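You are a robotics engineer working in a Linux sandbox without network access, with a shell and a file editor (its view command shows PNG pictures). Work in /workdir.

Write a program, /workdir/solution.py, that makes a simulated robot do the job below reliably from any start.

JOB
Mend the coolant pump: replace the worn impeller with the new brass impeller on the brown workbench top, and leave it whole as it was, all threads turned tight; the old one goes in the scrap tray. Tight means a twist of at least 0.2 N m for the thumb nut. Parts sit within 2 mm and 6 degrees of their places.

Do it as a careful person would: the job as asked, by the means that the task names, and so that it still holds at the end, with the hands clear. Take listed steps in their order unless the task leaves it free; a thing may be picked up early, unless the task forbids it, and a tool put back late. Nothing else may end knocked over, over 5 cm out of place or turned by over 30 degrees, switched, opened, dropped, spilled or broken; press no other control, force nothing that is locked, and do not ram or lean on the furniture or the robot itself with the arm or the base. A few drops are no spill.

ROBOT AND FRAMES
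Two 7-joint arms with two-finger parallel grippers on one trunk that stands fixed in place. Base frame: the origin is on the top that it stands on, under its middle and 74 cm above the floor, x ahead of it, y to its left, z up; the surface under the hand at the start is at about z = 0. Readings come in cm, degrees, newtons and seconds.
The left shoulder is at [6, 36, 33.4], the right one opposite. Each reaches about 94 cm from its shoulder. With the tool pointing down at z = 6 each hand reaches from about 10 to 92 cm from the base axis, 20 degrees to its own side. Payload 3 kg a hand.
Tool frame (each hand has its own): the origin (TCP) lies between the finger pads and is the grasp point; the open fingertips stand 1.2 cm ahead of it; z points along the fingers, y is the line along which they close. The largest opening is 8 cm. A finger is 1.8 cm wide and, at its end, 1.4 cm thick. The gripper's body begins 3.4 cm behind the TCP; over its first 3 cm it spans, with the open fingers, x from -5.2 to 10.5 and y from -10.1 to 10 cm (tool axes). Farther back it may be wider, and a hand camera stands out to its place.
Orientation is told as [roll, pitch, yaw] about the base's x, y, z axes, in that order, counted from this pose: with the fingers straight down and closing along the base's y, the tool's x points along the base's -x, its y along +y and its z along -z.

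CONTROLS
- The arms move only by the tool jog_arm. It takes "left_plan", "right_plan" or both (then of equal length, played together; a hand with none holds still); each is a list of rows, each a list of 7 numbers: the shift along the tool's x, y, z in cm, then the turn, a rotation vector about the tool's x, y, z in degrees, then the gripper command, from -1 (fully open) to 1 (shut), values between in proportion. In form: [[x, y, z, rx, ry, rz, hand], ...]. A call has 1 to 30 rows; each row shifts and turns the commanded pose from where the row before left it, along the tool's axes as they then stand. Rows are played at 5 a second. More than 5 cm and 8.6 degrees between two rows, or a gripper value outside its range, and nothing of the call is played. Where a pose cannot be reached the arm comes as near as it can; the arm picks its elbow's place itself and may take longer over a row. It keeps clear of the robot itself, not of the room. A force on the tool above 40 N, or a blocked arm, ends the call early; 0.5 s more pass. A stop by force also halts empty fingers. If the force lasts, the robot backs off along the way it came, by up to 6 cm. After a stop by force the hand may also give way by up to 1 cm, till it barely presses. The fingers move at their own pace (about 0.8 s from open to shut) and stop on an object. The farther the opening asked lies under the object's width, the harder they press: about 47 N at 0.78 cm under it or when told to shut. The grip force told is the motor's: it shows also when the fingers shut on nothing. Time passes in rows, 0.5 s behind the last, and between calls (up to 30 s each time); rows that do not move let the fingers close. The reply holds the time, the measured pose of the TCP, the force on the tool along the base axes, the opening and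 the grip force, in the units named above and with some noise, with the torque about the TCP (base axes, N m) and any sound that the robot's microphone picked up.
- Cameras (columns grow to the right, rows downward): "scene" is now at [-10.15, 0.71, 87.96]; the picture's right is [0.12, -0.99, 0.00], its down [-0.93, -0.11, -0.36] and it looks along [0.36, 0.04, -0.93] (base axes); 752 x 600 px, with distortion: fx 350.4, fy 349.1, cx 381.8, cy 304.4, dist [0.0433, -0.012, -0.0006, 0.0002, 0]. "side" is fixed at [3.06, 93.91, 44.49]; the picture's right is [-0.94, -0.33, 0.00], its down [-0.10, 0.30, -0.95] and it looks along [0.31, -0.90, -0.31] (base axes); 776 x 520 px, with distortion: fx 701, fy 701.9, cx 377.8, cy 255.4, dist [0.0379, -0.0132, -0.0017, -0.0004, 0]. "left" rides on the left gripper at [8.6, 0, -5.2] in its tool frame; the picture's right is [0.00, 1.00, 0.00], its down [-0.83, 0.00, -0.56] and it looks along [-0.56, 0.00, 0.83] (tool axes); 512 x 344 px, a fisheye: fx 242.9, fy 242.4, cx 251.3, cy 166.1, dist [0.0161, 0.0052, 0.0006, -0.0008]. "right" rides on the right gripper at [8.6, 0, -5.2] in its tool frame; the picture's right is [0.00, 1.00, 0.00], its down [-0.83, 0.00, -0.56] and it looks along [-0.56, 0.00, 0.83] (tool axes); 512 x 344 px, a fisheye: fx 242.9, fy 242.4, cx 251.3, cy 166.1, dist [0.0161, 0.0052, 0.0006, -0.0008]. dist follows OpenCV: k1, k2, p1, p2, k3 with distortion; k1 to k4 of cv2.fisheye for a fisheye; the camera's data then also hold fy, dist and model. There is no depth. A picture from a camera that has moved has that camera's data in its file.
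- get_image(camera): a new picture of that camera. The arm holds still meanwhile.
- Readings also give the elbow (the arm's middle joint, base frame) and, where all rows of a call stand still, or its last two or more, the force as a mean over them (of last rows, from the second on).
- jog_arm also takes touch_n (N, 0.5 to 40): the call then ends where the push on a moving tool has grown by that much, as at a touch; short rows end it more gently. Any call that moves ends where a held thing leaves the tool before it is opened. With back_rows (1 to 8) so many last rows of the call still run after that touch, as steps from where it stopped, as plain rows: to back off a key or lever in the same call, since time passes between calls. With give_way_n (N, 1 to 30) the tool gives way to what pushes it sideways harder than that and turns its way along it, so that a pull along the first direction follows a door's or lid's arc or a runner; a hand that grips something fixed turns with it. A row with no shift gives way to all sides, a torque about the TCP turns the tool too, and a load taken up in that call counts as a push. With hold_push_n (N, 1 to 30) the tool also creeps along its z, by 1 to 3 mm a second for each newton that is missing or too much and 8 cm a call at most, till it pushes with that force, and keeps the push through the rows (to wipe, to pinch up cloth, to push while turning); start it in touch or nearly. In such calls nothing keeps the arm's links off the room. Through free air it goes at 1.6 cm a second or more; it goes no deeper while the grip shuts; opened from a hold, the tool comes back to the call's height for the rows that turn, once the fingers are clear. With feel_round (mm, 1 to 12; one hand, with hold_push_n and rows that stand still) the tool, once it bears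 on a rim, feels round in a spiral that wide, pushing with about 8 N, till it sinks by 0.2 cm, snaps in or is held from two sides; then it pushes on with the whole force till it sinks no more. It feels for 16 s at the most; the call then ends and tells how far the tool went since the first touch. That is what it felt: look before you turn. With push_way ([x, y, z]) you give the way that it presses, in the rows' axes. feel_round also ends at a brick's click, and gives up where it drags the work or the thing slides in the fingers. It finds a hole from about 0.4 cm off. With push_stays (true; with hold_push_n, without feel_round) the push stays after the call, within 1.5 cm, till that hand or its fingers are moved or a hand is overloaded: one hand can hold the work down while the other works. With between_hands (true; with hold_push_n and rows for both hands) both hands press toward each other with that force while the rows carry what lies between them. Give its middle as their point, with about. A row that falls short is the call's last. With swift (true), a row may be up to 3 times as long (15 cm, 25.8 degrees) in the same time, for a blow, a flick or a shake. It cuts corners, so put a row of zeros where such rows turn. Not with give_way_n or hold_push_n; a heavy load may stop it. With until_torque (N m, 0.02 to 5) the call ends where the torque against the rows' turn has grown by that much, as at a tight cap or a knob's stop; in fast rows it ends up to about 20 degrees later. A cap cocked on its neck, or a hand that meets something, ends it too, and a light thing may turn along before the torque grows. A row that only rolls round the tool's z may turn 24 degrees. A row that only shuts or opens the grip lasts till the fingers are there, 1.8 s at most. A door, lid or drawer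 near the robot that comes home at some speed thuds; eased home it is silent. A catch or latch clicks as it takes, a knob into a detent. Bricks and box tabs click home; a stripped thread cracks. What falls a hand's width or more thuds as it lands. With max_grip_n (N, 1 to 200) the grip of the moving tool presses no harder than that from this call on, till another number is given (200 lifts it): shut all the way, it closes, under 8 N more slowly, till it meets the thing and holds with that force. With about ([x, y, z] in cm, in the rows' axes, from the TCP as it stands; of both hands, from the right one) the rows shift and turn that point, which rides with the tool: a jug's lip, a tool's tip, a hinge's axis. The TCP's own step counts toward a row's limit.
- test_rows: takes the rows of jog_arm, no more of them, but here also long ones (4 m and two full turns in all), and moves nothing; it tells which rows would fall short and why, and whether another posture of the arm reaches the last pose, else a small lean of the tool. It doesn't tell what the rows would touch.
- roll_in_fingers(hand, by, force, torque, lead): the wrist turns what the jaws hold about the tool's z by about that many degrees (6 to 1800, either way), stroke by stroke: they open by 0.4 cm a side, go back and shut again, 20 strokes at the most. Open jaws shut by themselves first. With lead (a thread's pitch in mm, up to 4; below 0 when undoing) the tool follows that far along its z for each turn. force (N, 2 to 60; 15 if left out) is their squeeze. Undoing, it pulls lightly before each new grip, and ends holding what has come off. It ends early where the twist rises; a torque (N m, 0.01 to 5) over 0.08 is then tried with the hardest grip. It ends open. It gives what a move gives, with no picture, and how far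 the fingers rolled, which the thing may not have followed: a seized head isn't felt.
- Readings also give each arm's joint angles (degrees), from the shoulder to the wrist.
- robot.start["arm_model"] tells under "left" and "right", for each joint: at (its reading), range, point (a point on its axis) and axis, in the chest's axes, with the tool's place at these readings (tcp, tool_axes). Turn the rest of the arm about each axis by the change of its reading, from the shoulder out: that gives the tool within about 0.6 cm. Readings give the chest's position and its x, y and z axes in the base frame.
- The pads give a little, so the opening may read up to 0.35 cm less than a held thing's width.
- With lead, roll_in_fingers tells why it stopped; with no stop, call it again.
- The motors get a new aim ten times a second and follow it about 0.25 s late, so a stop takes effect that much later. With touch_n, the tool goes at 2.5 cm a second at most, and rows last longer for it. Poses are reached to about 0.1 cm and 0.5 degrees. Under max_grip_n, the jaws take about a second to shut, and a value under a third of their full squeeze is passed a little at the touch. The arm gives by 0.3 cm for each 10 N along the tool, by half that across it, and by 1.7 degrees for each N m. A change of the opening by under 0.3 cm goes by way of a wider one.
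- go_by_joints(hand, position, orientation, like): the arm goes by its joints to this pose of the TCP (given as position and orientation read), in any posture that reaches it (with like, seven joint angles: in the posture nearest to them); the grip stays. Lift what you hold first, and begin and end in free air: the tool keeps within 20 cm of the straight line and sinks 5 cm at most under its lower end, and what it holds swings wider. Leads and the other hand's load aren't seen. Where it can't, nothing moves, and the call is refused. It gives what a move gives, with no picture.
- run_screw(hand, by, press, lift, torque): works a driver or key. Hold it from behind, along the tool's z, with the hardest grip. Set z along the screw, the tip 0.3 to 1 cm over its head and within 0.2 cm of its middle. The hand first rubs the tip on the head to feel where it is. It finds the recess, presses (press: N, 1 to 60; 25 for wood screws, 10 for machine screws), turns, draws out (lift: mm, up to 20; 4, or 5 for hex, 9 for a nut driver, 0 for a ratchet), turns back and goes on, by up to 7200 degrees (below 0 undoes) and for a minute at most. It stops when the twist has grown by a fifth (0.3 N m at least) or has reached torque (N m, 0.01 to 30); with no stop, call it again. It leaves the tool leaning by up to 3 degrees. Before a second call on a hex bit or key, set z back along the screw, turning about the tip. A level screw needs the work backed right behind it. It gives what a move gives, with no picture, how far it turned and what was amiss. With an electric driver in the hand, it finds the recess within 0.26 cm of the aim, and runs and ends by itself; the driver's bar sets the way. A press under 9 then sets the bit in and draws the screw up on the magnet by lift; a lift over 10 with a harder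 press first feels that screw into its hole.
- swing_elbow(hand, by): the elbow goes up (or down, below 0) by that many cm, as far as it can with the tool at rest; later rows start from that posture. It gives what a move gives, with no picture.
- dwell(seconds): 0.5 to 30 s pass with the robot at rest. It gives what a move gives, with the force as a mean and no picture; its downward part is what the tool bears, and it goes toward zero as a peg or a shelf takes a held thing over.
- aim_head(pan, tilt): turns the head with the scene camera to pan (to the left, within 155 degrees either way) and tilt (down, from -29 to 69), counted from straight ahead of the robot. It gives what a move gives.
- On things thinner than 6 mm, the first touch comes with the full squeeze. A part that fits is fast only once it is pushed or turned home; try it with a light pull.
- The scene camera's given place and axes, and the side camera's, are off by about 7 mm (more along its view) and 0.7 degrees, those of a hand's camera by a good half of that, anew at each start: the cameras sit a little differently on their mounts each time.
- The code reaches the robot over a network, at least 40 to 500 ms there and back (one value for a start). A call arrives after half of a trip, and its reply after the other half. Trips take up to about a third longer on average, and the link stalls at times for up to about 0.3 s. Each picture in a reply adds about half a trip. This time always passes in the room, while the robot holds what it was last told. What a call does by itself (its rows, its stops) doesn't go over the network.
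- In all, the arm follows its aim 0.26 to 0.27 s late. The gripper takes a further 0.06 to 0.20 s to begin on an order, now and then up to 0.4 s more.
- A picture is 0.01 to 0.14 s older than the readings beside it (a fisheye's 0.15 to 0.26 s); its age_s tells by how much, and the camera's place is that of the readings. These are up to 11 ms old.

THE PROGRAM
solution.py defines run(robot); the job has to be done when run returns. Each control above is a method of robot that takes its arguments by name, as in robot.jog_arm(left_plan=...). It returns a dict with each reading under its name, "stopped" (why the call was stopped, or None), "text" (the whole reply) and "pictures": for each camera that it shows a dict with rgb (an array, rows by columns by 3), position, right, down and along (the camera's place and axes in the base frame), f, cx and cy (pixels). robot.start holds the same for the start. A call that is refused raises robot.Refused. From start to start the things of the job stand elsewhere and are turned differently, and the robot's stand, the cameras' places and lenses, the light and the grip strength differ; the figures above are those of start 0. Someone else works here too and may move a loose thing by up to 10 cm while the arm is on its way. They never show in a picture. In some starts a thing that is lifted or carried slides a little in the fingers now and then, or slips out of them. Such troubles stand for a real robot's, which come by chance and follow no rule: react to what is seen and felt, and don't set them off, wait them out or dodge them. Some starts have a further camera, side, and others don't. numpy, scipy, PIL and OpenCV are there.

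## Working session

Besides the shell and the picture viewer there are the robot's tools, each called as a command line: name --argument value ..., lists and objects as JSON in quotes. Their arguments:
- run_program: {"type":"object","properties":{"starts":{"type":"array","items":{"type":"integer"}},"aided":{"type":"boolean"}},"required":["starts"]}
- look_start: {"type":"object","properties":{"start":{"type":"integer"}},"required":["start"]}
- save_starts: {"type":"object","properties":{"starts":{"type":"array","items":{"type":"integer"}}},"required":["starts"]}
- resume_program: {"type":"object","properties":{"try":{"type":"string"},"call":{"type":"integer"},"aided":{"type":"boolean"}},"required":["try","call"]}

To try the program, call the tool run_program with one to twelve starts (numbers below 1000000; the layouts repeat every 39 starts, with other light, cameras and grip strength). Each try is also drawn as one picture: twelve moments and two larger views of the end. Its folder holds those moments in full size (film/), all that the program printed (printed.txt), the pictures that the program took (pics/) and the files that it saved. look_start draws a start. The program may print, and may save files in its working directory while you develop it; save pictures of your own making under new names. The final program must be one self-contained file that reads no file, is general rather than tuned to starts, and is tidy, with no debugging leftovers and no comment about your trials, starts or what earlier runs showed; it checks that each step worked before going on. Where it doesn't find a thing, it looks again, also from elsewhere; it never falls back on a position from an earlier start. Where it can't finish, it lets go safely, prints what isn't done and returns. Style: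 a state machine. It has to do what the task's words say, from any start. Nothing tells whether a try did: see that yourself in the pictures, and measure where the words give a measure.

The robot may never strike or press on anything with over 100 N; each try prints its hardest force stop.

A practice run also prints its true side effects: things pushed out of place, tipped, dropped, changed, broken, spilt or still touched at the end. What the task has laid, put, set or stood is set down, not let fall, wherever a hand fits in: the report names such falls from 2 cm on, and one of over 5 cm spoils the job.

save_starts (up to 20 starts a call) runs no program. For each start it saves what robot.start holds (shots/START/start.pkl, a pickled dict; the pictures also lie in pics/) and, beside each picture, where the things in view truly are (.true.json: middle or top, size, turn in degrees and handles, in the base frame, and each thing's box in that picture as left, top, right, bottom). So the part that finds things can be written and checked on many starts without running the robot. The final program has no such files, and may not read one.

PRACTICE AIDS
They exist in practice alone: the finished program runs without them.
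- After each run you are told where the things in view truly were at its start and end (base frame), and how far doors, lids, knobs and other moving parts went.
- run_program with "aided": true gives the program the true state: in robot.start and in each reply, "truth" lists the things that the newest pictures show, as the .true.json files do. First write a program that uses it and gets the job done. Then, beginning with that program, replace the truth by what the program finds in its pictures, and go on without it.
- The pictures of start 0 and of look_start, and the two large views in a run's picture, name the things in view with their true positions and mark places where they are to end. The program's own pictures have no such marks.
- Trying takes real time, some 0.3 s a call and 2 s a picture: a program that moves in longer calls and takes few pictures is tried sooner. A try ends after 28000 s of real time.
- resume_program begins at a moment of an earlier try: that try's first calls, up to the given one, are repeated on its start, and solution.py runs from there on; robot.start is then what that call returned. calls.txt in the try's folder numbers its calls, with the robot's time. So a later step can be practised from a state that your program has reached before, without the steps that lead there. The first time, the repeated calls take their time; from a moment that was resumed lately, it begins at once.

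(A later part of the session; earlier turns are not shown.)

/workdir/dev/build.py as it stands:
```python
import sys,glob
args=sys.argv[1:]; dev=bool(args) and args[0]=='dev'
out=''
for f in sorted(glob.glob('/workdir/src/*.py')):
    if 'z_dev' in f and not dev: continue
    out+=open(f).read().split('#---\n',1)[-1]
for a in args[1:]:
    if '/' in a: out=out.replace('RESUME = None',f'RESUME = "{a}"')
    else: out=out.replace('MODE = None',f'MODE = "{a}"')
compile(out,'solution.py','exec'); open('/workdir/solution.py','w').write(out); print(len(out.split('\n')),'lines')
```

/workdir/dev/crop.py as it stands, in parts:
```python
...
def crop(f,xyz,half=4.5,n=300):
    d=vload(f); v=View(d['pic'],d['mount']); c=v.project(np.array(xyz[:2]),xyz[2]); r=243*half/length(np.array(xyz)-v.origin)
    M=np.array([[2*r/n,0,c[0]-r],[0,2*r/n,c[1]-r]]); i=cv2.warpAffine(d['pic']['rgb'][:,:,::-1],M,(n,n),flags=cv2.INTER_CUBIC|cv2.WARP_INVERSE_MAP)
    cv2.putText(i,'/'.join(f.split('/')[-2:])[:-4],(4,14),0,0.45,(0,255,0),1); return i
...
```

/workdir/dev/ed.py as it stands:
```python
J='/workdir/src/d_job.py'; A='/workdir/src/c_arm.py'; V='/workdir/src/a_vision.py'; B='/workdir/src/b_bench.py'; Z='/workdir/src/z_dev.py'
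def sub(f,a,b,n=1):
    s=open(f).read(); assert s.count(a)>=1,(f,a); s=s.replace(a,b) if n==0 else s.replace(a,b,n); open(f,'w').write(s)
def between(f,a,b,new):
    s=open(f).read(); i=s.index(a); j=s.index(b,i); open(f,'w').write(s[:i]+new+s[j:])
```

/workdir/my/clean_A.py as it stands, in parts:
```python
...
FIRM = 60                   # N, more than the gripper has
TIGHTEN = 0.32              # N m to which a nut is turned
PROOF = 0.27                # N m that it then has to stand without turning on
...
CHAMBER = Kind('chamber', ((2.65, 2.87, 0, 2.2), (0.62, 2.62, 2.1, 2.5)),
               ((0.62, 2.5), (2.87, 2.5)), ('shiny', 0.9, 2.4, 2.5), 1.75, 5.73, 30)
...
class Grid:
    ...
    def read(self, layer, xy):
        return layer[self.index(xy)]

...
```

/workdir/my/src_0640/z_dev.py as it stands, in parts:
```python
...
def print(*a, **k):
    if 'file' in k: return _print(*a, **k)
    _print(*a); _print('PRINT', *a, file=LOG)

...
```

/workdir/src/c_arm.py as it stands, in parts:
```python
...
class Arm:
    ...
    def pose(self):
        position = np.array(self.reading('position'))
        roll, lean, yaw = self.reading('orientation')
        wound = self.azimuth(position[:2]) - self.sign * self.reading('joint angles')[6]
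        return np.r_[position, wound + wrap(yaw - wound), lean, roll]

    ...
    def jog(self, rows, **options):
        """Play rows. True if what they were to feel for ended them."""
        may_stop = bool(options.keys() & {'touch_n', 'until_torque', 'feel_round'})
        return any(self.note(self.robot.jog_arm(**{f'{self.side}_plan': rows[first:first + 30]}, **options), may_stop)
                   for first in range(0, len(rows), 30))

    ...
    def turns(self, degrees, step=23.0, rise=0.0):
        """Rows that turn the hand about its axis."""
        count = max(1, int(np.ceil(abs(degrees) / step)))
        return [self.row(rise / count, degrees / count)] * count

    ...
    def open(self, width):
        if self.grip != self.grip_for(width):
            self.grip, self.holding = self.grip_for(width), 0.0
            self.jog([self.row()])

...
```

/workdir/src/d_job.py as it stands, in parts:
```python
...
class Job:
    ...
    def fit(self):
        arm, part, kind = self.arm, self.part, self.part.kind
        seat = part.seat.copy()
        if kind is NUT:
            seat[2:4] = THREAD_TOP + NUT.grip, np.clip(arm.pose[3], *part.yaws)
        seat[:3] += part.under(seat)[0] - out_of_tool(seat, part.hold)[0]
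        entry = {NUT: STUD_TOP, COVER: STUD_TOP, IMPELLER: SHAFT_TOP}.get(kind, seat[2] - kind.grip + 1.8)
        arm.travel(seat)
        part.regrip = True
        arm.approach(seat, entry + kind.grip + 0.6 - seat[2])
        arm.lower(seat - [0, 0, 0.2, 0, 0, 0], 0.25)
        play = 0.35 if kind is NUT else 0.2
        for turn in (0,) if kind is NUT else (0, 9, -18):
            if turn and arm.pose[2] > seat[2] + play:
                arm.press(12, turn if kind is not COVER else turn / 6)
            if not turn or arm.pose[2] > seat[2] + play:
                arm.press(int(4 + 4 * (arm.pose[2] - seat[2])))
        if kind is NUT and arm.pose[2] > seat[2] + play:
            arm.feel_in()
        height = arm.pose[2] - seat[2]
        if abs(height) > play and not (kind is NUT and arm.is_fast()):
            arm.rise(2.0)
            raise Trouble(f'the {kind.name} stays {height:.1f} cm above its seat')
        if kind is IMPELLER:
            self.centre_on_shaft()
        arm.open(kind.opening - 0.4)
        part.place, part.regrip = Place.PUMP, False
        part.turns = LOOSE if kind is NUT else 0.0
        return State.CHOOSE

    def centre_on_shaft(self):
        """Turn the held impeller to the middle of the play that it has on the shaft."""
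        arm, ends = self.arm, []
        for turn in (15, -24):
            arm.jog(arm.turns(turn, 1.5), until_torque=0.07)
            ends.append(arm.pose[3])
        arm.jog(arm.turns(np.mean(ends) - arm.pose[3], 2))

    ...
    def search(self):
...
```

```bash
cd /workdir/runs/039_start109/pics; ls *_left.png | tr '\n' ' '; python -c "
from PIL import Image
ims=[Image.open(f'{n}_left.png').crop((156,60,356,260)).resize((500,500),Image.LANCZOS) for n in ('176','180','216','221','303','307')]
o=Image.new('RGB',(1500,1000))
for k,i in enumerate(ims): o.paste(i,(500*(k%3),500*(k//3)))
o.save('/workdir/my/chamber_close.png')"
```

```text
000_left.png 013_left.png 018_left.png 023_left.png 028_left.png 040_left.png 045_left.png 093_left.png 139_left.png 158_left.png 176_left.png 180_left.png 199_left.png 216_left.png 221_left.png 234_left.png 241_left.png 248_left.png 272_left.png 303_left.png 307_left.png 311_left.png 317_left.png 321_left.png 325_left.png 330_left.png 352_left.png 374_left.png 394_left.png 414_left.png 448_left.png 
```

View /workdir/my/chamber_close.png

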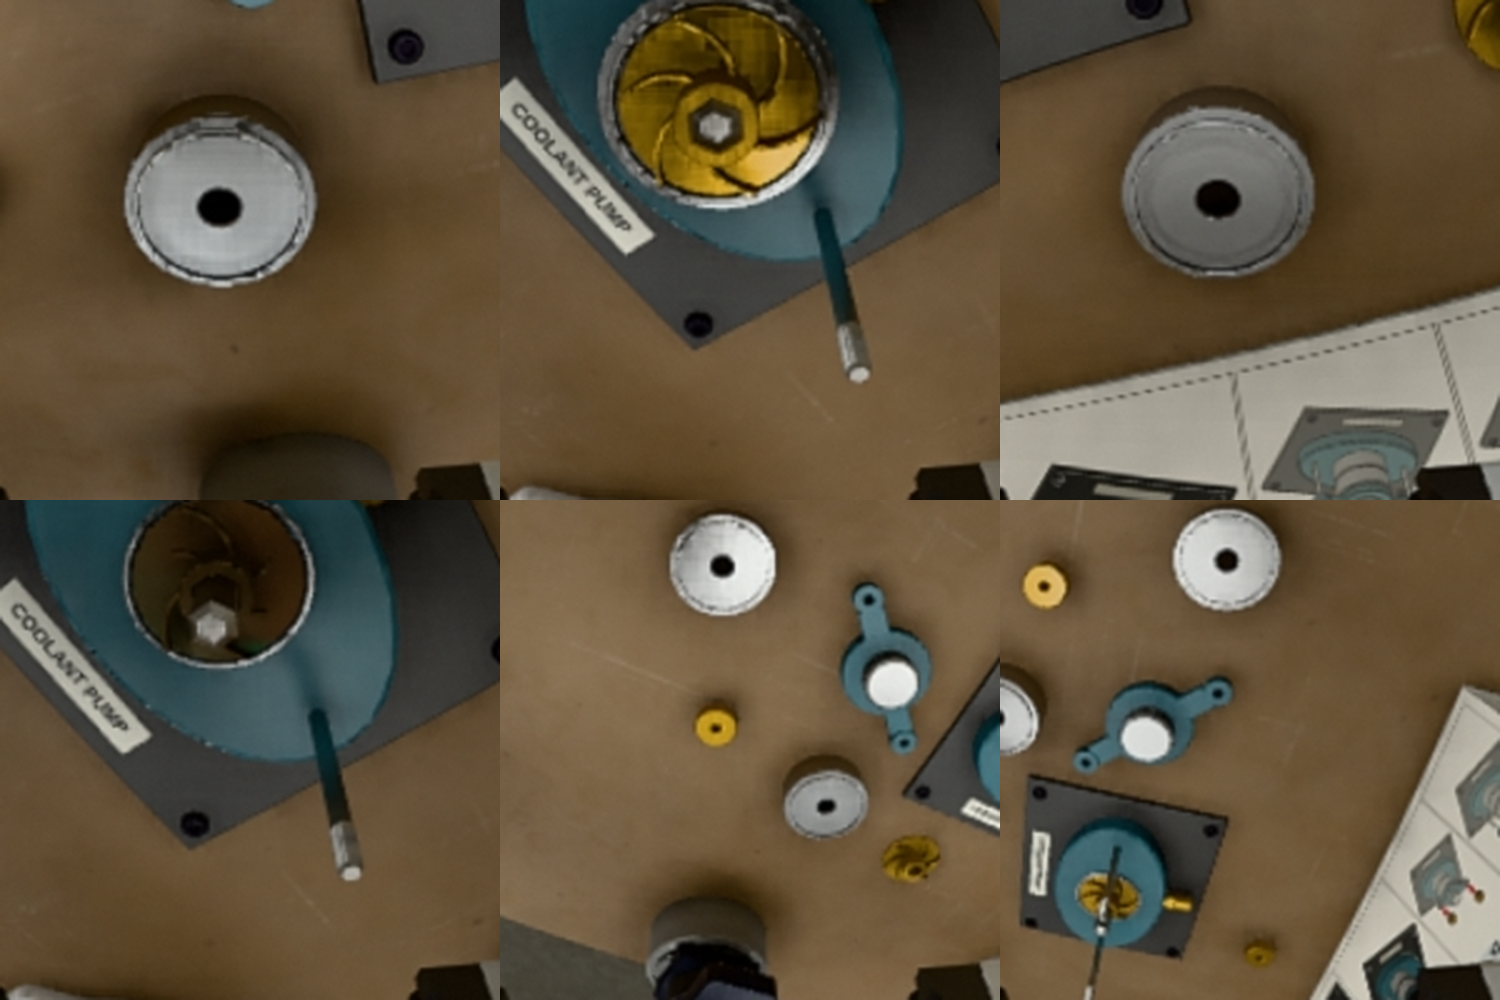

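```bash
cd /workdir/dev; cat > t41.py <<'E'
import re,glob,numpy as np
R=[]
for f in sorted(glob.glob('/workdir/runs/03[3-8]*/log.txt')):
    L=open(f).read().split('\n')
    for i,l in enumerate(L):
        if 'until=0.07' in l and 'until=0.07' in L[i+1]:
            def g(l):
                v=re.findall(r'\[.*?\]',l); return eval(v[1])[2], eval(v[2])[2], float(re.search(r'Tz (\S+)',l).group(1)), 'STOP' in l
            try: a,b,c,d=[g(x) for x in L[i-1:i+3]]
            except Exception as e: continue
            print(f[14:-8].ljust(12),'Fz',a[1],'Tz',a[2],b[2],c[2],'ends',round(b[0]-a[0],1),round(c[0]-a[0],1),'span',round(b[0]-c[0],1),b[3],c[3],'final',round(d[0]-a[0],1))
E
python t41.py | awk 'NR%2==0' | head -60
```

```text
033_start0   Fz 2.06 Tz 0.03 -0.03 0.02 ends 1.8 -10.5 span 12.3 True True final -4.4
033_start1   Fz 5.82 Tz -0.04 -0.04 0.05 ends 2.5 -6.6 span 9.1 True True final -2.0
033_start15  Fz 1.33 Tz 0.0 -0.03 0.0 ends 5.7 -8.4 span 14.1 True True final -1.7
033_start17  Fz 2.25 Tz 0.02 0.02 0.06 ends 1.4 -6.0 span 7.4 True True final -2.5
033_start2   Fz 2.94 Tz 0.01 0.04 0.0 ends 2.1 -7.7 span 9.8 True True final -3.0
033_start29  Fz 5.4 Tz 0.03 0.01 0.06 ends 7.3 -6.5 span 13.8 True True final 0.5
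033_start3   Fz 3.07 Tz -0.03 0.01 0.04 ends 6.1 -8.0 span 14.1 True True final -1.1
033_start36  Fz 1.07 Tz -0.01 -0.01 0.04 ends 6.9 -6.3 span 13.2 True True final 0.0
033_start38  Fz 5.8 Tz 0.01 0.02 -0.02 ends 3.9 -4.6 span 8.5 True True final -0.7
033_start6   Fz 5.3 Tz -0.06 0.01 0.09 ends 0.8 -13.0 span 13.8 True True final -6.1
033_start9   Fz 2.9 Tz 0.01 0.01 0.05 ends 7.1 -5.7 span 12.8 True True final 0.5
034_start17  Fz 4.97 Tz 0.0 0.03 0.11 ends 5.9 -6.7 span 12.6 True True final -0.4
034_start44  Fz 0.71 Tz -0.02 -0.01 0.05 ends 7.6 -6.5 span 14.1 True True final 0.7
034_start46  Fz 3.28 Tz 0.03 -0.01 0.07 ends 7.4 -6.6 span 14.0 True True final 0.5
034_start47  Fz 2.35 Tz 0.01 -0.02 0.03 ends 0.9 -8.9 span 9.8 True True final -4.0
034_start49  Fz 5.49 Tz -0.02 -0.04 0.01 ends 6.4 -7.3 span 13.7 True True final -0.8
034_start50  Fz 3.3 Tz 0.0 -0.02 0.04 ends 0.8 -7.6 span 8.4 True True final -3.5
034_start51  Fz 2.83 Tz -0.05 -0.01 0.0 ends 5.8 -8.0 span 13.8 True True final -1.5
034_start53  Fz 5.72 Tz -0.02 -0.04 0.08 ends 3.8 -9.4 span 13.2 True True final -2.7
034_start55  Fz 5.86 Tz -0.01 -0.07 -0.03 ends 4.4 -10.0 span 14.4 True True final -3.0
034_start57  Fz 5.78 Tz 0.0 -0.01 0.13 ends 5.3 -9.3 span 14.6 True True final -2.0
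034_start58  Fz 2.49 Tz -0.01 -0.04 0.07 ends 6.1 -6.3 span 12.4 True True final -0.4
035_start13  Fz 3.19 Tz 0.0 -0.03 0.07 ends 8.0 -6.0 span 14.0 True True final 0.7
035_start59  Fz 2.38 Tz -0.01 -0.01 0.06 ends 1.9 -5.7 span 7.6 True True final -2.0
035_start60  Fz 1.64 Tz 0.03 -0.01 0.02 ends 5.9 -8.0 span 13.9 True True final -1.0
035_start61  Fz 1.57 Tz -0.03 0.01 0.01 ends 7.4 -6.4 span 13.8 True True final 0.5
035_start62  Fz 4.94 Tz 0.04 -0.01 0.04 ends 5.0 -4.9 span 9.9 True True final 0.2
035_start63  Fz 2.28 Tz -0.03 -0.01 0.06 ends 0.8 -6.9 span 7.7 True True final -3.4
035_start64  Fz 1.95 Tz -0.02 0.02 0.01 ends 0.6 -10.4 span 11.0 True True final -4.9
035_start65  Fz 2.0 Tz 0.02 -0.01 0.05 ends 1.9 -5.7 span 7.6 True True final -2.2
035_start67  Fz 2.27 Tz 0.0 0.03 0.02 ends 5.7 -4.5 span 10.2 True True final 0.6
035_start69  Fz 2.78 Tz 0.0 0.0 0.01 ends 3.9 -9.9 span 13.8 True True final -3.1
035_start70  Fz 3.18 Tz -0.03 0.02 0.09 ends 2.1 -7.3 span 9.4 True True final -2.8
038_start17  Fz 3.1 Tz 0.03 -0.05 0.04 ends 6.8 -8.0 span 14.8 True True final -0.5
038_start2   Fz 1.54 Tz 0.01 0.01 0.08 ends 2.5 -6.3 span 8.8 True True final -2.0
038_start29  Fz 2.94 Tz 0.02 0.01 0.07 ends 6.8 -7.3 span 14.1 True True final -0.3
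038_start38  Fz 5.32 Tz 0.01 -0.05 0.07 ends 7.3 -6.7 span 14.0 True True final 0.3
038_start53  Fz 3.6 Tz 0.03 0.0 0.06 ends 6.7 -7.7 span 14.4 True True final -0.6
038_start59  Fz 5.37 Tz 0.0 0.03 0.03 ends 3.0 -7.7 span 10.7 True True final -2.4
038_start65  Fz 5.14 Tz -0.01 0.0 0.05 ends 5.3 -8.8 span 14.1 True True final -1.8
038_start66  Fz 5.86 Tz -0.01 -0.03 0.05 ends 2.4 -9.7 span 12.1 True True final -3.6
038_start67  Fz 5.61 Tz 0.02 0.01 0.02 ends 6.8 -7.2 span 14.0 True True final -0.1
038_start9   Fz 1.96 Tz 0.01 0.01 -0.01 ends 1.5 -6.5 span 8.0 True True final -2.7
```

```bash
cd /workdir/dev; cat > e52.py <<'E'
from ed import *
sub(V,"""TIGHTEN = 0.32 ""","""SNUG = 0.15                 # N m at which a part has come to the end of its play
TIGHTEN = 0.32 """)
sub(J,"until_torque=0.07)","until_torque=SNUG)")
sub(J,"""            self.centre_on_shaft()
""","""            self.centre_on_shaft()
        if kind is CHAMBER and abs(seat[3] - arm.pose[3]) > 2:
            arm.jog(arm.turns(seat[3] - arm.pose[3], 2), until_torque=SNUG)
""")
E
PYTHONPATH=.:$PYTHONPATH python e52.py; cd ..; python dev/build.py dev
```

```text
1964 lines
```

run_program --starts '[2,6,9,13,15,36,38,65,66,101,110,111]' --aided true

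```text
start 2: the program ran to its end; ended at 1503 s after 730 calls; force stops 0; side effects: none; picture: runs/040_start2/film.png
truly, at the start (base frame, cm): brass impeller middle [15.5, 7.5, 0.9], turned 161.0 degrees; stage chamber middle [22.5, -10.0, 3.5], turned -90.0 degrees; stage chamber middle [22.5, -10.0, 5.6], turned -90.0 degrees; suction cover middle [22.5, -10.0, 7.9], turned -90.0 degrees; thumb nut middle [22.5, -4.8, 8.7], turned -90.0 degrees; thumb nut middle [22.5, -15.2, 8.7], turned -90.0 degrees; scrap top [33.4, -30.1, 0.4], turned -55.0 degrees; pump leaflet middle [57.9, -13.3, 13.3], turned -94.0 degrees; electric motor middle [59.5, -44.8, 5.6], turned -110.0 degrees; scrap tray middle [33.4, -30.1, 1.5], turned -55.0 degrees; duct tape middle [62.0, -66.0, 2.4], turned -90.0 degrees
truly, at the end (base frame, cm): brass impeller middle [22.5, -10.0, 3.1], turned 150.0 degrees; stage chamber middle [22.5, -10.0, 3.4], turned -89.0 degrees; stage chamber middle [22.5, -10.1, 5.6], turned -91.0 degrees; suction cover middle [22.5, -10.0, 7.9], turned -91.0 degrees; thumb nut middle [22.5, -4.8, 8.7], turned 21.0 degrees; thumb nut middle [22.5, -15.2, 8.7], turned -128.0 degrees; worn impeller middle [33.7, -30.5, 1.3], turned -63.0 degrees; scrap top [33.4, -30.1, 0.4], turned -55.0 degrees
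park: the part has left the fingers
fit: the chamber stays 0.3 cm above its seat
fit: the chamber stays 0.2 cm above its seat
fit: the part has left the fingers
The pump is mended, and the worn impeller lies in the scrap tray.

start 6: the program ran to its end; ended at 985 s after 494 calls; force stops 0; side effects: none; picture: runs/040_start6/film.png
truly, at the start (base frame, cm): brass impeller middle [24.5, 1.9, 0.9], turned 24.0 degrees; stage chamber middle [27.5, -15.0, 3.5], turned -90.0 degrees; stage chamber middle [27.5, -15.0, 5.6], turned -90.0 degrees; suction cover middle [27.5, -15.0, 7.9], turned -90.0 degrees; thumb nut middle [27.5, -9.8, 8.7], turned -90.0 degrees; thumb nut middle [27.5, -20.2, 8.7], turned -90.0 degrees; scrap top [35.0, -39.5, 0.4], turned -89.0 degrees; pump leaflet middle [55.2, -7.8, 13.3], turned -104.0 degrees; electric motor middle [64.5, -49.8, 5.6], turned -110.0 degrees; scrap tray middle [35.0, -39.5, 1.5], turned -89.0 degrees
truly, at the end (base frame, cm): brass impeller middle [27.5, -15.0, 3.1], turned -89.0 degrees; stage chamber middle [27.5, -15.0, 3.5], turned -91.0 degrees; stage chamber middle [27.5, -15.0, 5.6], turned -90.0 degrees; suction cover middle [27.5, -15.0, 7.9], turned -90.0 degrees; thumb nut middle [27.5, -9.8, 8.7], turned -64.0 degrees; thumb nut middle [27.5, -20.2, 8.7], turned -78.0 degrees; worn impeller middle [34.3, -37.3, 1.3], turned 176.0 degrees; scrap top [35.0, -39.5, 0.4], turned -89.0 degrees
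lift_off: the part has left the fingers
The pump is mended, and the worn impeller lies in the scrap tray.

start 9: the program ran to its end; ended at 1218 s after 562 calls; force stops 0; side effects: none; picture: runs/040_start9/film.png
truly, at the start (base frame, cm): brass impeller middle [9.4, -8.1, 0.9], turned 28.0 degrees; stage chamber middle [30.0, -19.5, 3.5], turned -45.0 degrees; stage chamber middle [30.0, -19.5, 5.6], turned -45.0 degrees; suction cover middle [30.0, -19.5, 7.9], turned -45.0 degrees; thumb nut middle [26.4, -15.8, 8.7], turned -45.0 degrees; thumb nut middle [33.7, -23.1, 8.7], turned -45.0 degrees; scrap top [41.1, -35.6, 0.4], turned -14.0 degrees; pump leaflet middle [43.4, 0.2, 13.3], turned -35.0 degrees; electric motor middle [80.8, -17.9, 5.6], turned -65.0 degrees; scrap tray middle [41.1, -35.6, 1.5], turned -14.0 degrees
truly, at the end (base frame, cm): brass impeller middle [30.1, -19.4, 3.1], turned -165.0 degrees; stage chamber middle [30.1, -19.5, 3.4], turned -45.0 degrees; stage chamber middle [30.1, -19.5, 5.6], turned -46.0 degrees; suction cover middle [30.1, -19.5, 7.9], turned -46.0 degrees; thumb nut middle [26.4, -15.8, 8.7], turned 59.0 degrees; thumb nut middle [33.7, -23.1, 8.7], turned -150.0 degrees; worn impeller middle [40.9, -36.5, 1.3], turned -25.0 degrees; scrap top [41.2, -35.6, 0.4], turned -14.0 degrees; pump leaflet middle [43.4, 0.2, 13.3], turned -35.0 degrees
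fit: the part has left the fingers
scrap: the scrap tray is not where it was
The pump is mended, and the worn impeller lies in the scrap tray.

start 13: the program ran to its end; ended at 1057 s after 531 calls; force stops 0; side effects: none; picture: runs/040_start13/film.png
truly, at the start (base frame, cm): brass impeller middle [9.9, 0.1, 0.9], turned 84.0 degrees; stage chamber middle [22.5, -20.0, 3.5], turned -90.0 degrees; stage chamber middle [22.5, -20.0, 5.6], turned -90.0 degrees; suction cover middle [22.5, -20.0, 7.9], turned -90.0 degrees; thumb nut middle [22.5, -14.8, 8.7], turned -90.0 degrees; thumb nut middle [22.5, -25.2, 8.7], turned -90.0 degrees; scrap top [24.6, -38.9, 0.4], turned -79.0 degrees; pump leaflet middle [55.6, -16.4, 13.3], turned -104.0 degrees; scrap tray middle [24.6, -38.9, 1.5], turned -79.0 degrees; electric motor middle [59.5, -54.8, 5.6], turned -110.0 degrees; water pump pliers middle [62.9, 29.9, 0.8], turned -98.0 degrees
truly, at the end (base frame, cm): brass impeller middle [22.5, -20.0, 3.1], turned 150.0 degrees; stage chamber middle [22.5, -20.0, 3.4], turned -90.0 degrees; stage chamber middle [22.5, -20.0, 5.6], turned -91.0 degrees; suction cover middle [22.5, -20.0, 7.9], turned -91.0 degrees; thumb nut middle [22.5, -14.8, 8.7], turned -74.0 degrees; thumb nut middle [22.5, -25.2, 8.7], turned -63.0 degrees; worn impeller middle [24.1, -36.5, 1.3], turned 176.0 degrees; scrap top [24.6, -38.9, 0.4], turned -79.0 degrees
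tighten: a thumb nut still turned
The pump is mended, and the worn impeller lies in the scrap tray.

start 15: the program ran to its end; ended at 544 s after 255 calls; force stops 1, the hardest at 40 N; side effects: none; picture: runs/040_start15/film.png
truly, at the start (base frame, cm): brass impeller middle [19.3, -8.9, 0.9], turned 148.0 degrees; stage chamber middle [30.0, -19.5, 3.5], turned -45.0 degrees; stage chamber middle [30.0, -19.5, 5.6], turned -45.0 degrees; suction cover middle [30.0, -19.5, 7.9], turned -45.0 degrees; thumb nut middle [26.4, -15.8, 8.7], turned -45.0 degrees; thumb nut middle [33.7, -23.1, 8.7], turned -45.0 degrees; scrap top [57.4, -35.1, 0.4], turned -17.0 degrees; pump leaflet middle [41.8, -0.1, 13.3], turned -29.0 degrees; electric motor middle [80.8, -17.9, 5.6], turned -65.0 degrees; scrap tray middle [57.4, -35.1, 1.5], turned -17.0 degrees
truly, at the end (base frame, cm): brass impeller middle [19.3, -8.9, 0.9], turned 148.0 degrees; stage chamber middle [30.1, -19.4, 3.5], turned -45.0 degrees; brass impeller middle [20.2, -27.5, 2.0], turned 60.0 degrees; stage chamber middle [16.9, -23.9, 1.3], turned -115.0 degrees; suction cover middle [10.0, -20.0, 1.3], turned -105.0 degrees; thumb nut middle [10.0, -12.0, 0.8], turned -162.0 degrees; thumb nut middle [14.5, -12.8, 0.8], turned -123.0 degrees; scrap top [57.4, -35.1, 0.4], turned -17.0 degrees; pump leaflet middle [41.8, -0.1, 13.3], turned -29.0 degrees; scrap tray middle [57.4, -35.1, 1.5], turned -17.0 degrees
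park: the part has left the fingers
lift_off: stopped in row 1 (left hand): the force on the tool passed its limit at 40 N (the readings are from after the stop); the commanded pose is now the measured one
lift_off: the fingers shut to 1.02 cm instead of 1.86 cm
lift_off: the fingers shut to 1.03 cm instead of 1.86 cm
lift_off: the fingers shut to 1.01 cm instead of 1.86 cm
lift_off: the fingers shut to 1.02 cm instead of 1.86 cm
Not done: the chamber is not on the pump; the cover is not on the pump; the thumb nut is not on the pump; the worn impeller is not in the scrap tray; the thumb nuts are not known to be tight.

start 36: the program ran to its end; ended at 1021 s after 527 calls; force stops 0; side effects: none; picture: runs/040_start36/film.png
truly, at the start (base frame, cm): brass impeller middle [32.2, -7.2, 0.9], turned 23.0 degrees; stage chamber middle [22.5, -20.0, 3.5], turned -90.0 degrees; stage chamber middle [22.5, -20.0, 5.6], turned -90.0 degrees; suction cover middle [22.5, -20.0, 7.9], turned -90.0 degrees; thumb nut middle [22.5, -14.8, 8.7], turned -90.0 degrees; thumb nut middle [22.5, -25.2, 8.7], turned -90.0 degrees; scrap top [34.1, -40.7, 0.4], turned -84.0 degrees; pump leaflet middle [57.9, -12.2, 13.3], turned -83.0 degrees; scrap tray middle [34.1, -40.7, 1.5], turned -84.0 degrees
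truly, at the end (base frame, cm): brass impeller middle [22.5, -20.0, 3.1], turned -90.0 degrees; stage chamber middle [22.5, -20.0, 3.4], turned -90.0 degrees; stage chamber middle [22.5, -20.0, 5.6], turned -91.0 degrees; suction cover middle [22.5, -20.0, 7.9], turned -91.0 degrees; thumb nut middle [22.5, -14.8, 8.7], turned -59.0 degrees; thumb nut middle [22.5, -25.2, 8.7], turned 180.0 degrees; worn impeller middle [33.1, -38.4, 1.3], turned 175.0 degrees; scrap top [34.0, -40.7, 0.4], turned -84.0 degrees
fit: the part has left the fingers
The pump is mended, and the worn impeller lies in the scrap tray.

start 38: the program ran to its end; ended at 1004 s after 517 calls; force stops 0; side effects: none; picture: runs/040_start38/film.png
truly, at the start (base frame, cm): brass impeller middle [18.4, -10.9, 0.9], turned -101.0 degrees; stage chamber middle [30.0, -19.5, 3.5], turned -45.0 degrees; stage chamber middle [30.0, -19.5, 5.6], turned -45.0 degrees; suction cover middle [30.0, -19.5, 7.9], turned -45.0 degrees; thumb nut middle [26.4, -15.8, 8.7], turned -45.0 degrees; thumb nut middle [33.7, -23.1, 8.7], turned -45.0 degrees; scrap top [56.4, -35.2, 0.4], turned -76.0 degrees; pump leaflet middle [42.6, 0.0, 13.3], turned -31.0 degrees; electric motor middle [80.8, -17.9, 5.6], turned -65.0 degrees; scrap tray middle [56.4, -35.2, 1.5], turned -76.0 degrees
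truly, at the end (base frame, cm): brass impeller middle [30.0, -19.5, 3.1], turned -165.0 degrees; stage chamber middle [30.1, -19.4, 3.5], turned -45.0 degrees; stage chamber middle [30.1, -19.4, 5.6], turned 18.0 degrees; suction cover middle [30.0, -19.4, 7.9], turned -45.0 degrees; thumb nut middle [26.4, -15.8, 8.7], turned 122.0 degrees; thumb nut middle [33.7, -23.1, 8.7], turned -69.0 degrees; worn impeller middle [56.6, -34.9, 1.3], turned 123.0 degrees; scrap top [56.4, -35.2, 0.4], turned -76.0 degrees; pump leaflet middle [42.6, 0.0, 13.3], turned -31.0 degrees
fit: the impeller stays 0.3 cm above its seat
The pump is mended, and the worn impeller lies in the scrap tray.

start 65: the program ran to its end; ended at 1067 s after 515 calls; force stops 0; side effects: none; picture: runs/040_start65/film.png
truly, at the start (base frame, cm): brass impeller middle [14.8, 4.4, 0.9], turned 141.0 degrees; stage chamber middle [27.5, -15.0, 3.5], turned -90.0 degrees; stage chamber middle [27.5, -15.0, 5.6], turned -90.0 degrees; suction cover middle [27.5, -15.0, 7.9], turned -90.0 degrees; thumb nut middle [27.5, -9.8, 8.7], turned -90.0 degrees; thumb nut middle [27.5, -20.2, 8.7], turned -90.0 degrees; scrap top [31.2, -41.3, 0.4], turned -121.0 degrees; pump leaflet middle [62.4, -15.5, 13.3], turned -102.0 degrees; scrap tray middle [31.2, -41.3, 1.5], turned -121.0 degrees; electric motor middle [64.5, -49.8, 5.6], turned -110.0 degrees
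truly, at the end (base frame, cm): brass impeller middle [27.5, -15.0, 3.1], turned 151.0 degrees; stage chamber middle [27.5, -15.0, 3.5], turned -90.0 degrees; stage chamber middle [27.5, -15.0, 5.6], turned -80.0 degrees; suction cover middle [27.5, -15.0, 7.9], turned -90.0 degrees; thumb nut middle [27.5, -9.8, 8.7], turned -10.0 degrees; thumb nut middle [27.5, -20.2, 8.6], turned -67.0 degrees; worn impeller middle [31.5, -38.6, 1.3], turned 173.0 degrees; scrap top [31.1, -41.3, 0.4], turned -121.0 degrees
pick: the fingers shut to 0.0 cm instead of 5.73 cm
fit: the part has left the fingers
The pump is mended, and the worn impeller lies in the scrap tray.

start 66: the program ran to its end; ended at 1149 s after 561 calls; force stops 0; side effects: none; picture: runs/040_start66/film.png
truly, at the start (base frame, cm): brass impeller middle [16.2, -6.1, 0.9], turned 128.0 degrees; stage chamber middle [30.1, -19.4, 3.5], turned -45.0 degrees; stage chamber middle [30.1, -19.4, 5.6], turned -45.0 degrees; suction cover middle [30.1, -19.4, 7.9], turned -45.0 degrees; thumb nut middle [26.4, -15.8, 8.7], turned -45.0 degrees; thumb nut middle [33.7, -23.1, 8.7], turned -45.0 degrees; scrap top [54.6, -39.8, 0.4], turned -71.0 degrees; pump leaflet middle [44.0, 0.6, 13.3], turned -34.0 degrees; scrap tray middle [54.6, -39.8, 1.5], turned -71.0 degrees; electric motor middle [80.8, -17.9, 5.6], turned -65.0 degrees
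truly, at the end (base frame, cm): brass impeller middle [30.1, -19.5, 3.1], turned -105.0 degrees; stage chamber middle [30.1, -19.4, 3.4], turned -45.0 degrees; stage chamber middle [30.1, -19.4, 5.6], turned -45.0 degrees; suction cover middle [30.1, -19.4, 7.9], turned -45.0 degrees; thumb nut middle [26.4, -15.8, 8.7], turned -147.0 degrees; thumb nut middle [33.7, -23.1, 8.7], turned 1.0 degrees; worn impeller middle [54.5, -39.3, 1.3], turned -119.0 degrees; scrap top [54.6, -39.8, 0.4], turned -71.0 degrees; pump leaflet middle [44.0, 0.6, 13.3], turned -34.0 degrees
fit: the part has left the fingers
pick: the fingers shut to 0.0 cm instead of 1.86 cm
The pump is mended, and the worn impeller lies in the scrap tray.

start 101: the program ran to its end; ended at 1474 s after 724 calls; force stops 0; side effects: none; picture: runs/040_start101/film.png
truly, at the start (base frame, cm): brass impeller middle [29.0, 2.2, 0.9], turned 85.0 degrees; stage chamber middle [27.5, -20.0, 3.5], turned -90.0 degrees; stage chamber middle [27.5, -20.0, 5.6], turned -90.0 degrees; suction cover middle [27.5, -20.0, 7.9], turned -90.0 degrees; thumb nut middle [27.5, -14.8, 8.7], turned -90.0 degrees; thumb nut middle [27.5, -25.2, 8.7], turned -90.0 degrees; scrap top [28.1, -43.7, 0.4], turned -122.0 degrees; pump leaflet middle [58.9, -18.3, 13.3], turned -90.0 degrees; scrap tray middle [28.1, -43.7, 1.5], turned -122.0 degrees
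truly, at the end (base frame, cm): brass impeller middle [27.5, -20.0, 3.1], turned -30.0 degrees; stage chamber middle [27.5, -20.0, 3.5], turned -88.0 degrees; stage chamber middle [27.5, -20.0, 5.6], turned -7.0 degrees; suction cover middle [27.6, -20.0, 7.9], turned -90.0 degrees; thumb nut middle [27.5, -14.8, 8.7], turned 29.0 degrees; thumb nut middle [27.5, -25.2, 8.7], turned -176.0 degrees; worn impeller middle [29.5, -45.0, 1.3], turned -68.0 degrees; scrap top [28.2, -43.7, 0.4], turned -122.0 degrees
measure: the views of the pump do not agree
scrap: the part has left the fingers
fit: the chamber stays 0.2 cm above its seat
fit: the part has left the fingers
retrieve: the fingers do not get round the chamber
The pump is mended, and the worn impeller lies in the scrap tray.

start 110: the program ran to its end; ended at 965 s after 430 calls; force stops 0; side effects: none; picture: runs/040_start110/film.png
truly, at the start (base frame, cm): brass impeller middle [26.1, 2.4, 0.9], turned 150.0 degrees; stage chamber middle [27.5, -20.0, 3.5], turned -90.0 degrees; stage chamber middle [27.5, -20.0, 5.6], turned -90.0 degrees; suction cover middle [27.5, -20.0, 7.9], turned -90.0 degrees; thumb nut middle [27.5, -14.8, 8.7], turned -90.0 degrees; thumb nut middle [27.5, -25.2, 8.7], turned -90.0 degrees; scrap top [34.4, -45.4, 0.4], turned -84.0 degrees; pump leaflet middle [56.8, -18.9, 13.3], turned -104.0 degrees; electric motor middle [64.5, -54.8, 5.6], turned -110.0 degrees; scrap tray middle [34.4, -45.4, 1.5], turned -84.0 degrees
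truly, at the end (base frame, cm): brass impeller middle [27.5, -20.0, 3.1], turned 30.0 degrees; stage chamber middle [27.5, -20.0, 3.5], turned -89.0 degrees; stage chamber middle [27.5, -20.0, 5.6], turned -89.0 degrees; suction cover middle [27.5, -20.0, 7.9], turned -90.0 degrees; thumb nut middle [27.5, -14.8, 8.7], turned 9.0 degrees; thumb nut middle [27.5, -25.2, 8.6], turned 81.0 degrees; worn impeller middle [32.5, -42.9, 1.3], turned 173.0 degrees; scrap top [34.3, -45.4, 0.4], turned -84.0 degrees
The pump is mended, and the worn impeller lies in the scrap tray.

start 111: the program ran to its end; ended at 1068 s after 551 calls; force stops 0; side effects: none; picture: runs/040_start111/film.png
truly, at the start (base frame, cm): brass impeller middle [16.6, -9.2, 0.9], turned -130.0 degrees; stage chamber middle [30.0, -19.5, 3.5], turned -45.0 degrees; stage chamber middle [30.0, -19.5, 5.6], turned -45.0 degrees; suction cover middle [30.0, -19.5, 7.9], turned -45.0 degrees; thumb nut middle [26.4, -15.8, 8.7], turned -45.0 degrees; thumb nut middle [33.7, -23.1, 8.7], turned -45.0 degrees; scrap top [42.2, -36.6, 0.4], turned -30.0 degrees; pump leaflet middle [52.2, -3.6, 13.3], turned -44.0 degrees; scrap tray middle [42.2, -36.6, 1.5], turned -30.0 degrees; electric motor middle [80.8, -17.9, 5.6], turned -65.0 degrees
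truly, at the end (base frame, cm): brass impeller middle [30.0, -19.4, 3.1], turned 136.0 degrees; stage chamber middle [30.1, -19.4, 3.5], turned -45.0 degrees; stage chamber middle [30.1, -19.4, 5.6], turned 43.0 degrees; suction cover middle [30.1, -19.4, 7.9], turned -45.0 degrees; thumb nut middle [26.4, -15.8, 8.7], turned 100.0 degrees; thumb nut middle [33.7, -23.1, 8.7], turned -10.0 degrees; worn impeller middle [42.1, -36.5, 1.3], turned 34.0 degrees; scrap top [42.2, -36.6, 0.4], turned -30.0 degrees
lift_off: the part has left the fingers
pick: the chamber is not where it was
The pump is mended, and the worn impeller lies in the scrap tray.
```

```bash
cd /workdir/runs; n=$(grep -n "^PRINT park" 040_start15/log.txt | head -1 | cut -d: -f1); sed -n "$((n-16)),$((n+62))p" 040_start15/log.txt | cut -c1-230 | grep -v " test "
```

```text
  92 t212.9 jog_13  [33.75, -23.12, 9.93] [0.0, -0.2, 37.2] F [1.5, -0.9, -0.1] Tz 0.02 gap 2.61 21.6 el [14, 12, 54] J [73, 36, -9]  
  93 t217.7 jog_15 max_g=25 [33.71, -23.09, 9.96] [-0.1, -0.1, 108.6] F [0.4, -0.2, 0.7] Tz 0.01 gap 2.61 22.1 el [28, 19, 51] J [27, 46, 43]  
  94 t221.0 jog_13  [33.74, -23.09, 10.06] [0.1, -0.3, 37.1] F [2.4, -1.2, 0.7] Tz 0.0 gap 2.61 22.1 el [15, 12, 54] J [72, 36, -8]  
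  95 t226.0 jog_15 max_g=25 [33.69, -23.07, 10.16] [0.0, -0.1, 108.5] F [1.8, -1.3, 1.0] Tz 0.0 gap 2.61 22.2 el [28, 19, 51] J [27, 46, 43]  
  96 t229.4 jog_13  [33.75, -23.09, 10.2] [-0.1, -0.1, 36.9] F [2.1, -0.6, -0.8] Tz 0.04 gap 2.61 22.4 el [14, 13, 54] J [73, 36, -9]  
  97 t234.4 jog_15 max_g=25 [33.71, -23.08, 10.11] [-0.1, -0.2, 108.8] F [-0.4, -0.1, -0.2] Tz 0.0 gap 2.61 22.0 el [28, 19, 51] J [27, 46, 43]  
  98 t237.9 jog_13  [33.76, -23.1, 10.19] [-0.2, -0.2, 37.2] F [3.0, -1.5, 0.2] Tz -0.02 gap 2.61 22.0 el [15, 13, 54] J [72, 36, -8]  
  99 t243.1 jog_15 max_g=25 [33.71, -23.06, 10.22] [-0.2, -0.1, 108.4] F [1.1, 0.9, 1.0] Tz 0.01 gap 2.61 22.5 el [28, 19, 51] J [26, 46, 44]  
  100 t246.5 jog_13  [33.74, -23.08, 10.42] [-0.2, -0.1, 37.1] F [3.6, 0.4, 0.5] Tz 0.03 gap 2.61 22.1 el [15, 12, 54] J [72, 35, -8]  
  101 t248.1 jog_4  [33.73, -23.03, 10.73] [-0.2, -0.1, 37.0] F [2.67, -1.34, -1.39] Tz 0.01 gap 2.61 22.6 el [15, 13, 54] J [72, 35, -8]  
  102 t249.7 jog_1 max_g=60 [33.71, -23.07, 10.73] [-0.3, -0.2, 36.8] F [3.02, -0.22, -0.04] Tz 0.01 gap 2.58 48.1 el [15, 13, 55] J [72, 35, -8]  
  103 t250.8 jog_2  [33.63, -23.06, 11.95] [-0.2, -0.1, 36.5] F [-0.3, 0.7, 0.0] Tz 0.01 gap 2.58 48.0 el [15, 13, 55] J [72, 34, -8]  
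== PARK thumb nut call 103 t 250.8 cpu 3
  105 t253.4 jog_11  [20.36, -17.61, 13.54] [-0.3, 0.1, 13.0] F [-0.5, 0.2, 0.3] Tz 0.0 gap 0.0 38.3 el [10, 19, 61] J [76, 18, -1] STOP stopped in row 8 (left hand): the held t heard: thud
  106 t254.6 jog_1  [20.52, -17.56, 13.53] [-0.3, 0.1, 13.4] F [0.03, -0.08, -0.46] Tz 0.0 gap 2.11 0.0 el [10, 19, 61] J [76, 18, -1]  
PRINT park: the part has left the fingers
== SEARCH thumb nut call 106 t 254.6 cpu 3
  108 t261.7 jog_30  [25.93, -19.98, 29.97] [-0.2, 0.1, -145.1] F [-0.5, -0.2, -0.4] Tz 0.01 gap 2.11 0.2 el [11, 23, 63] J [67, 10, 3]  
  109 t263.9 jog_7  [27.13, -20.34, 29.97] [-0.3, 0.1, -179.3] F [0.7, -0.5, -0.6] Tz -0.01 gap 2.11 0.0 el [12, 23, 63] J [64, 11, 6]  
  110 t264.8 jog_1  [27.13, -20.35, 29.98] [-0.3, 0.1, -179.3] F [-0.27, -0.13, 0.27] Tz 0.0 gap 2.11 0.1 el [11, 23, 63] J [64, 11, 6]  
  111 image left
  113 t269.1 jog_14  [27.14, -20.38, 30.0] [0.2, -0.3, -99.4] F [0.5, -0.3, -0.6] Tz 0.0 gap 2.11 0.0 el [11, 23, 63] J [67, 11, 2]  
  114 t270.1 jog_1  [27.14, -20.38, 30.0] [0.2, -0.3, -99.4] F [-0.02, 0.54, 0.18] Tz -0.01 gap 2.11 0.0 el [11, 23, 63] J [67, 11, 2]  
  115 image left
  117 t274.4 jog_14  [27.15, -20.35, 29.96] [0.1, 0.2, -19.6] F [1.1, -0.3, 0.1] Tz -0.02 gap 2.11 0.0 el [11, 22, 63] J [75, 11, -6]  
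  118 t275.4 jog_1  [27.13, -20.35, 30.01] [0.1, 0.2, -19.7] F [0.06, -0.13, 0.18] Tz 0.01 gap 2.11 0.1 el [11, 22, 63] J [75, 11, -6]  
  119 image left
SIGHT 119 0.68 [ 35.2  -32.09   1.02] 50 lug 0 true ([35.2, -32.1, 1.1], 45, -82.0, 'err', np.float64(0.08))
SIGHT 119 0.24 [ 21.01 -10.42   2.75] 120 lug 180 true ([10.0, -12.0, 0.8], 0, -162.0, 'err', np.float64(11.3))
SIGHT 119 0.17 [ 12.02 -12.51   3.5 ] 0 lug 0 true ([10.0, -12.0, 0.8], 0, -162.0, 'err', np.float64(3.41))
SIGHT 119 0.17 [ 35.35 -31.49   2.17] 70 lug 0 true ([35.2, -32.1, 1.1], 45, -82.0, 'err', np.float64(1.24))
SIGHT 119 0.35 [ 18.73 -10.27   1.35] 100 lug 179 true ([10.0, -12.0, 0.8], 0, -162.0, 'err', np.float64(8.92))
  121 t293.8 jog_30  [35.15, -32.1, 14.47] [-0.1, 0.0, -176.7] F [-0.8, 0.2, 0.3] Tz 0.01 gap 2.11 0.0 el [19, 11, 49] J [59, 47, 11]  
  122 t294.8 jog_1  [35.15, -32.1, 14.49] [-0.1, 0.0, -176.7] F [0.01, -0.19, 0.17] Tz -0.02 gap 2.11 0.1 el [19, 11, 49] J [59, 47, 11]  
  123 image left
  125 t299.1 jog_14  [35.25, -32.1, 14.52] [0.1, -0.3, -96.7] F [0.5, -0.8, -1.2] Tz 0.0 gap 2.11 0.1 el [17, 9, 49] J [69, 46, -3]  
  126 t300.1 jog_1  [35.25, -32.1, 14.52] [0.1, -0.3, -96.8] F [-0.35, 0.01, -0.23] Tz 0.01 gap 2.11 0.0 el [17, 10, 49] J [69, 46, -3]  
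  127 image left
  129 t304.6 jog_15  [35.22, -32.1, 14.54] [-0.1, -0.1, -16.6] F [0.2, 0.5, -0.3] Tz -0.04 gap 2.11 0.1 el [14, 8, 49] J [79, 48, -17]  
  130 t305.6 jog_1  [35.22, -32.1, 14.54] [-0.1, -0.1, -16.6] F [0.1, 0.01, -0.26] Tz 0.01 gap 2.11 0.0 el [14, 8, 49] J [79, 48, -17]  
  131 image left
SIGHT 131 0.88 [ 35.12 -32.01   0.93] 40 lug 0 true ([35.2, -32.1, 1.1], 45, -82.0, 'err', np.float64(0.21))
== RETRIEVE thumb nut call 131 t 305.6 cpu 17
  133 t313.9 jog_20  [35.58, -31.98, 13.54] [-0.3, 20.3, -140.3] F [0.3, -0.4, 0.9] Tz -0.03 gap 2.11 0.1 el [15, 7, 46] J [74, 53, -5]  
  134 t315.3 jog_1  [35.57, -31.97, 13.52] [-0.3, 20.3, -140.3] F [0.28, -0.08, 0.03] Tz -0.02 gap 4.79 0.1 el [15, 7, 46] J [74, 53, -5]  
  135 t320.1 jog_20 touch=4 [35.6, -31.89, 3.9] [0.0, 19.9, -140.2] F [0.1, 0.5, 0.5] Tz 0.0 gap 4.79 0.0 el [16, 6, 41] J [73, 62, -4]  
  136 t322.1 jog_6 touch=4 [35.55, -31.99, 2.19] [0.0, 19.9, -140.2] F [0.5, 0.1, 0.2] Tz -0.03 gap 4.79 0.1 el [16, 6, 40] J [73, 65, -4]  
  137 t323.5 jog_1 max_g=60 [35.54, -32.0, 2.18] [0.0, 19.9, -140.2] F [0.24, 0.05, 0.04] Tz 0.02 gap 2.66 50.2 el [16, 6, 40] J [73, 65, -4]  
TAKE left [  35.54  -32.      2.18 -140.2    19.9     0.  ] [-0.73  0.    1.06] [ 0.81  0.26 -0.52] 2.66
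  138 t328.1 jog_19  [35.5, -31.99, 13.47] [0.0, 19.9, -140.2] F [-0.2, -0.4, 0.0] Tz 0.01 gap 2.64 50.2 el [15, 7, 46] J [73, 53, -3]  
== STAND_UP thumb nut call 138 t 328.1 cpu 17
  149 t338.6 jog_26  [14.87, -13.08, 13.56] [0.1, 40.1, 180.0] F [-0.2, 0.7, 0.0] Tz 0.0 gap 2.6 50.0 el [10, 20, 62] J [60, 17, 30]  
  150 t343.5 jog_21 touch=4 [14.94, -13.01, 3.19] [0.1, 40.0, 179.9] F [0.7, -0.1, -0.3] Tz 0.03 gap 2.6 49.9 el [13, 14, 56] J [64, 33, 25]  
  151 t345.7 jog_8 touch=4 [14.96, -12.98, 2.3] [0.1, 40.0, 180.0] F [-0.4, 0.7, 0.8] Tz 0.01 gap 2.6 50.0 el [13, 13, 56] J [64, 34, 25] STOP stopped in row 7 (left hand): the force  
  152 t347.4 jog_1  [14.97, -13.02, 2.3] [0.1, 40.0, 180.0] F [-0.02, 0.27, 0.21] Tz 0.01 gap 4.03 0.2 el [13, 13, 56] J [64, 34, 25]  
  153 t349.1 jog_5  [14.94, -13.03, 5.31] [0.2, 40.0, 180.0] F [0.5, -0.5, -0.2] Tz 0.01 gap 4.03 0.1 el [13, 15, 57] J [63, 30, 26]  
  155 t356.2 jog_26  [25.46, -14.09, 42.03] [-0.1, 0.2, -99.1] F [-0.6, 0.0, -1.0] Tz -0.01 gap 4.03 0.0 el [17, 33, 64] J [-29, 20, 107]  
  156 t360.2 go_b0  [25.32, -13.88, 44.95] [0.0, 0.2, -68.8] F [0.7, -0.4, -0.3] Tz -0.01 gap 4.03 0.0 el [8, 31, 66] J [67, -5, 2]  
== SEARCH thumb nut call 156 t 360.2 cpu 18
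```

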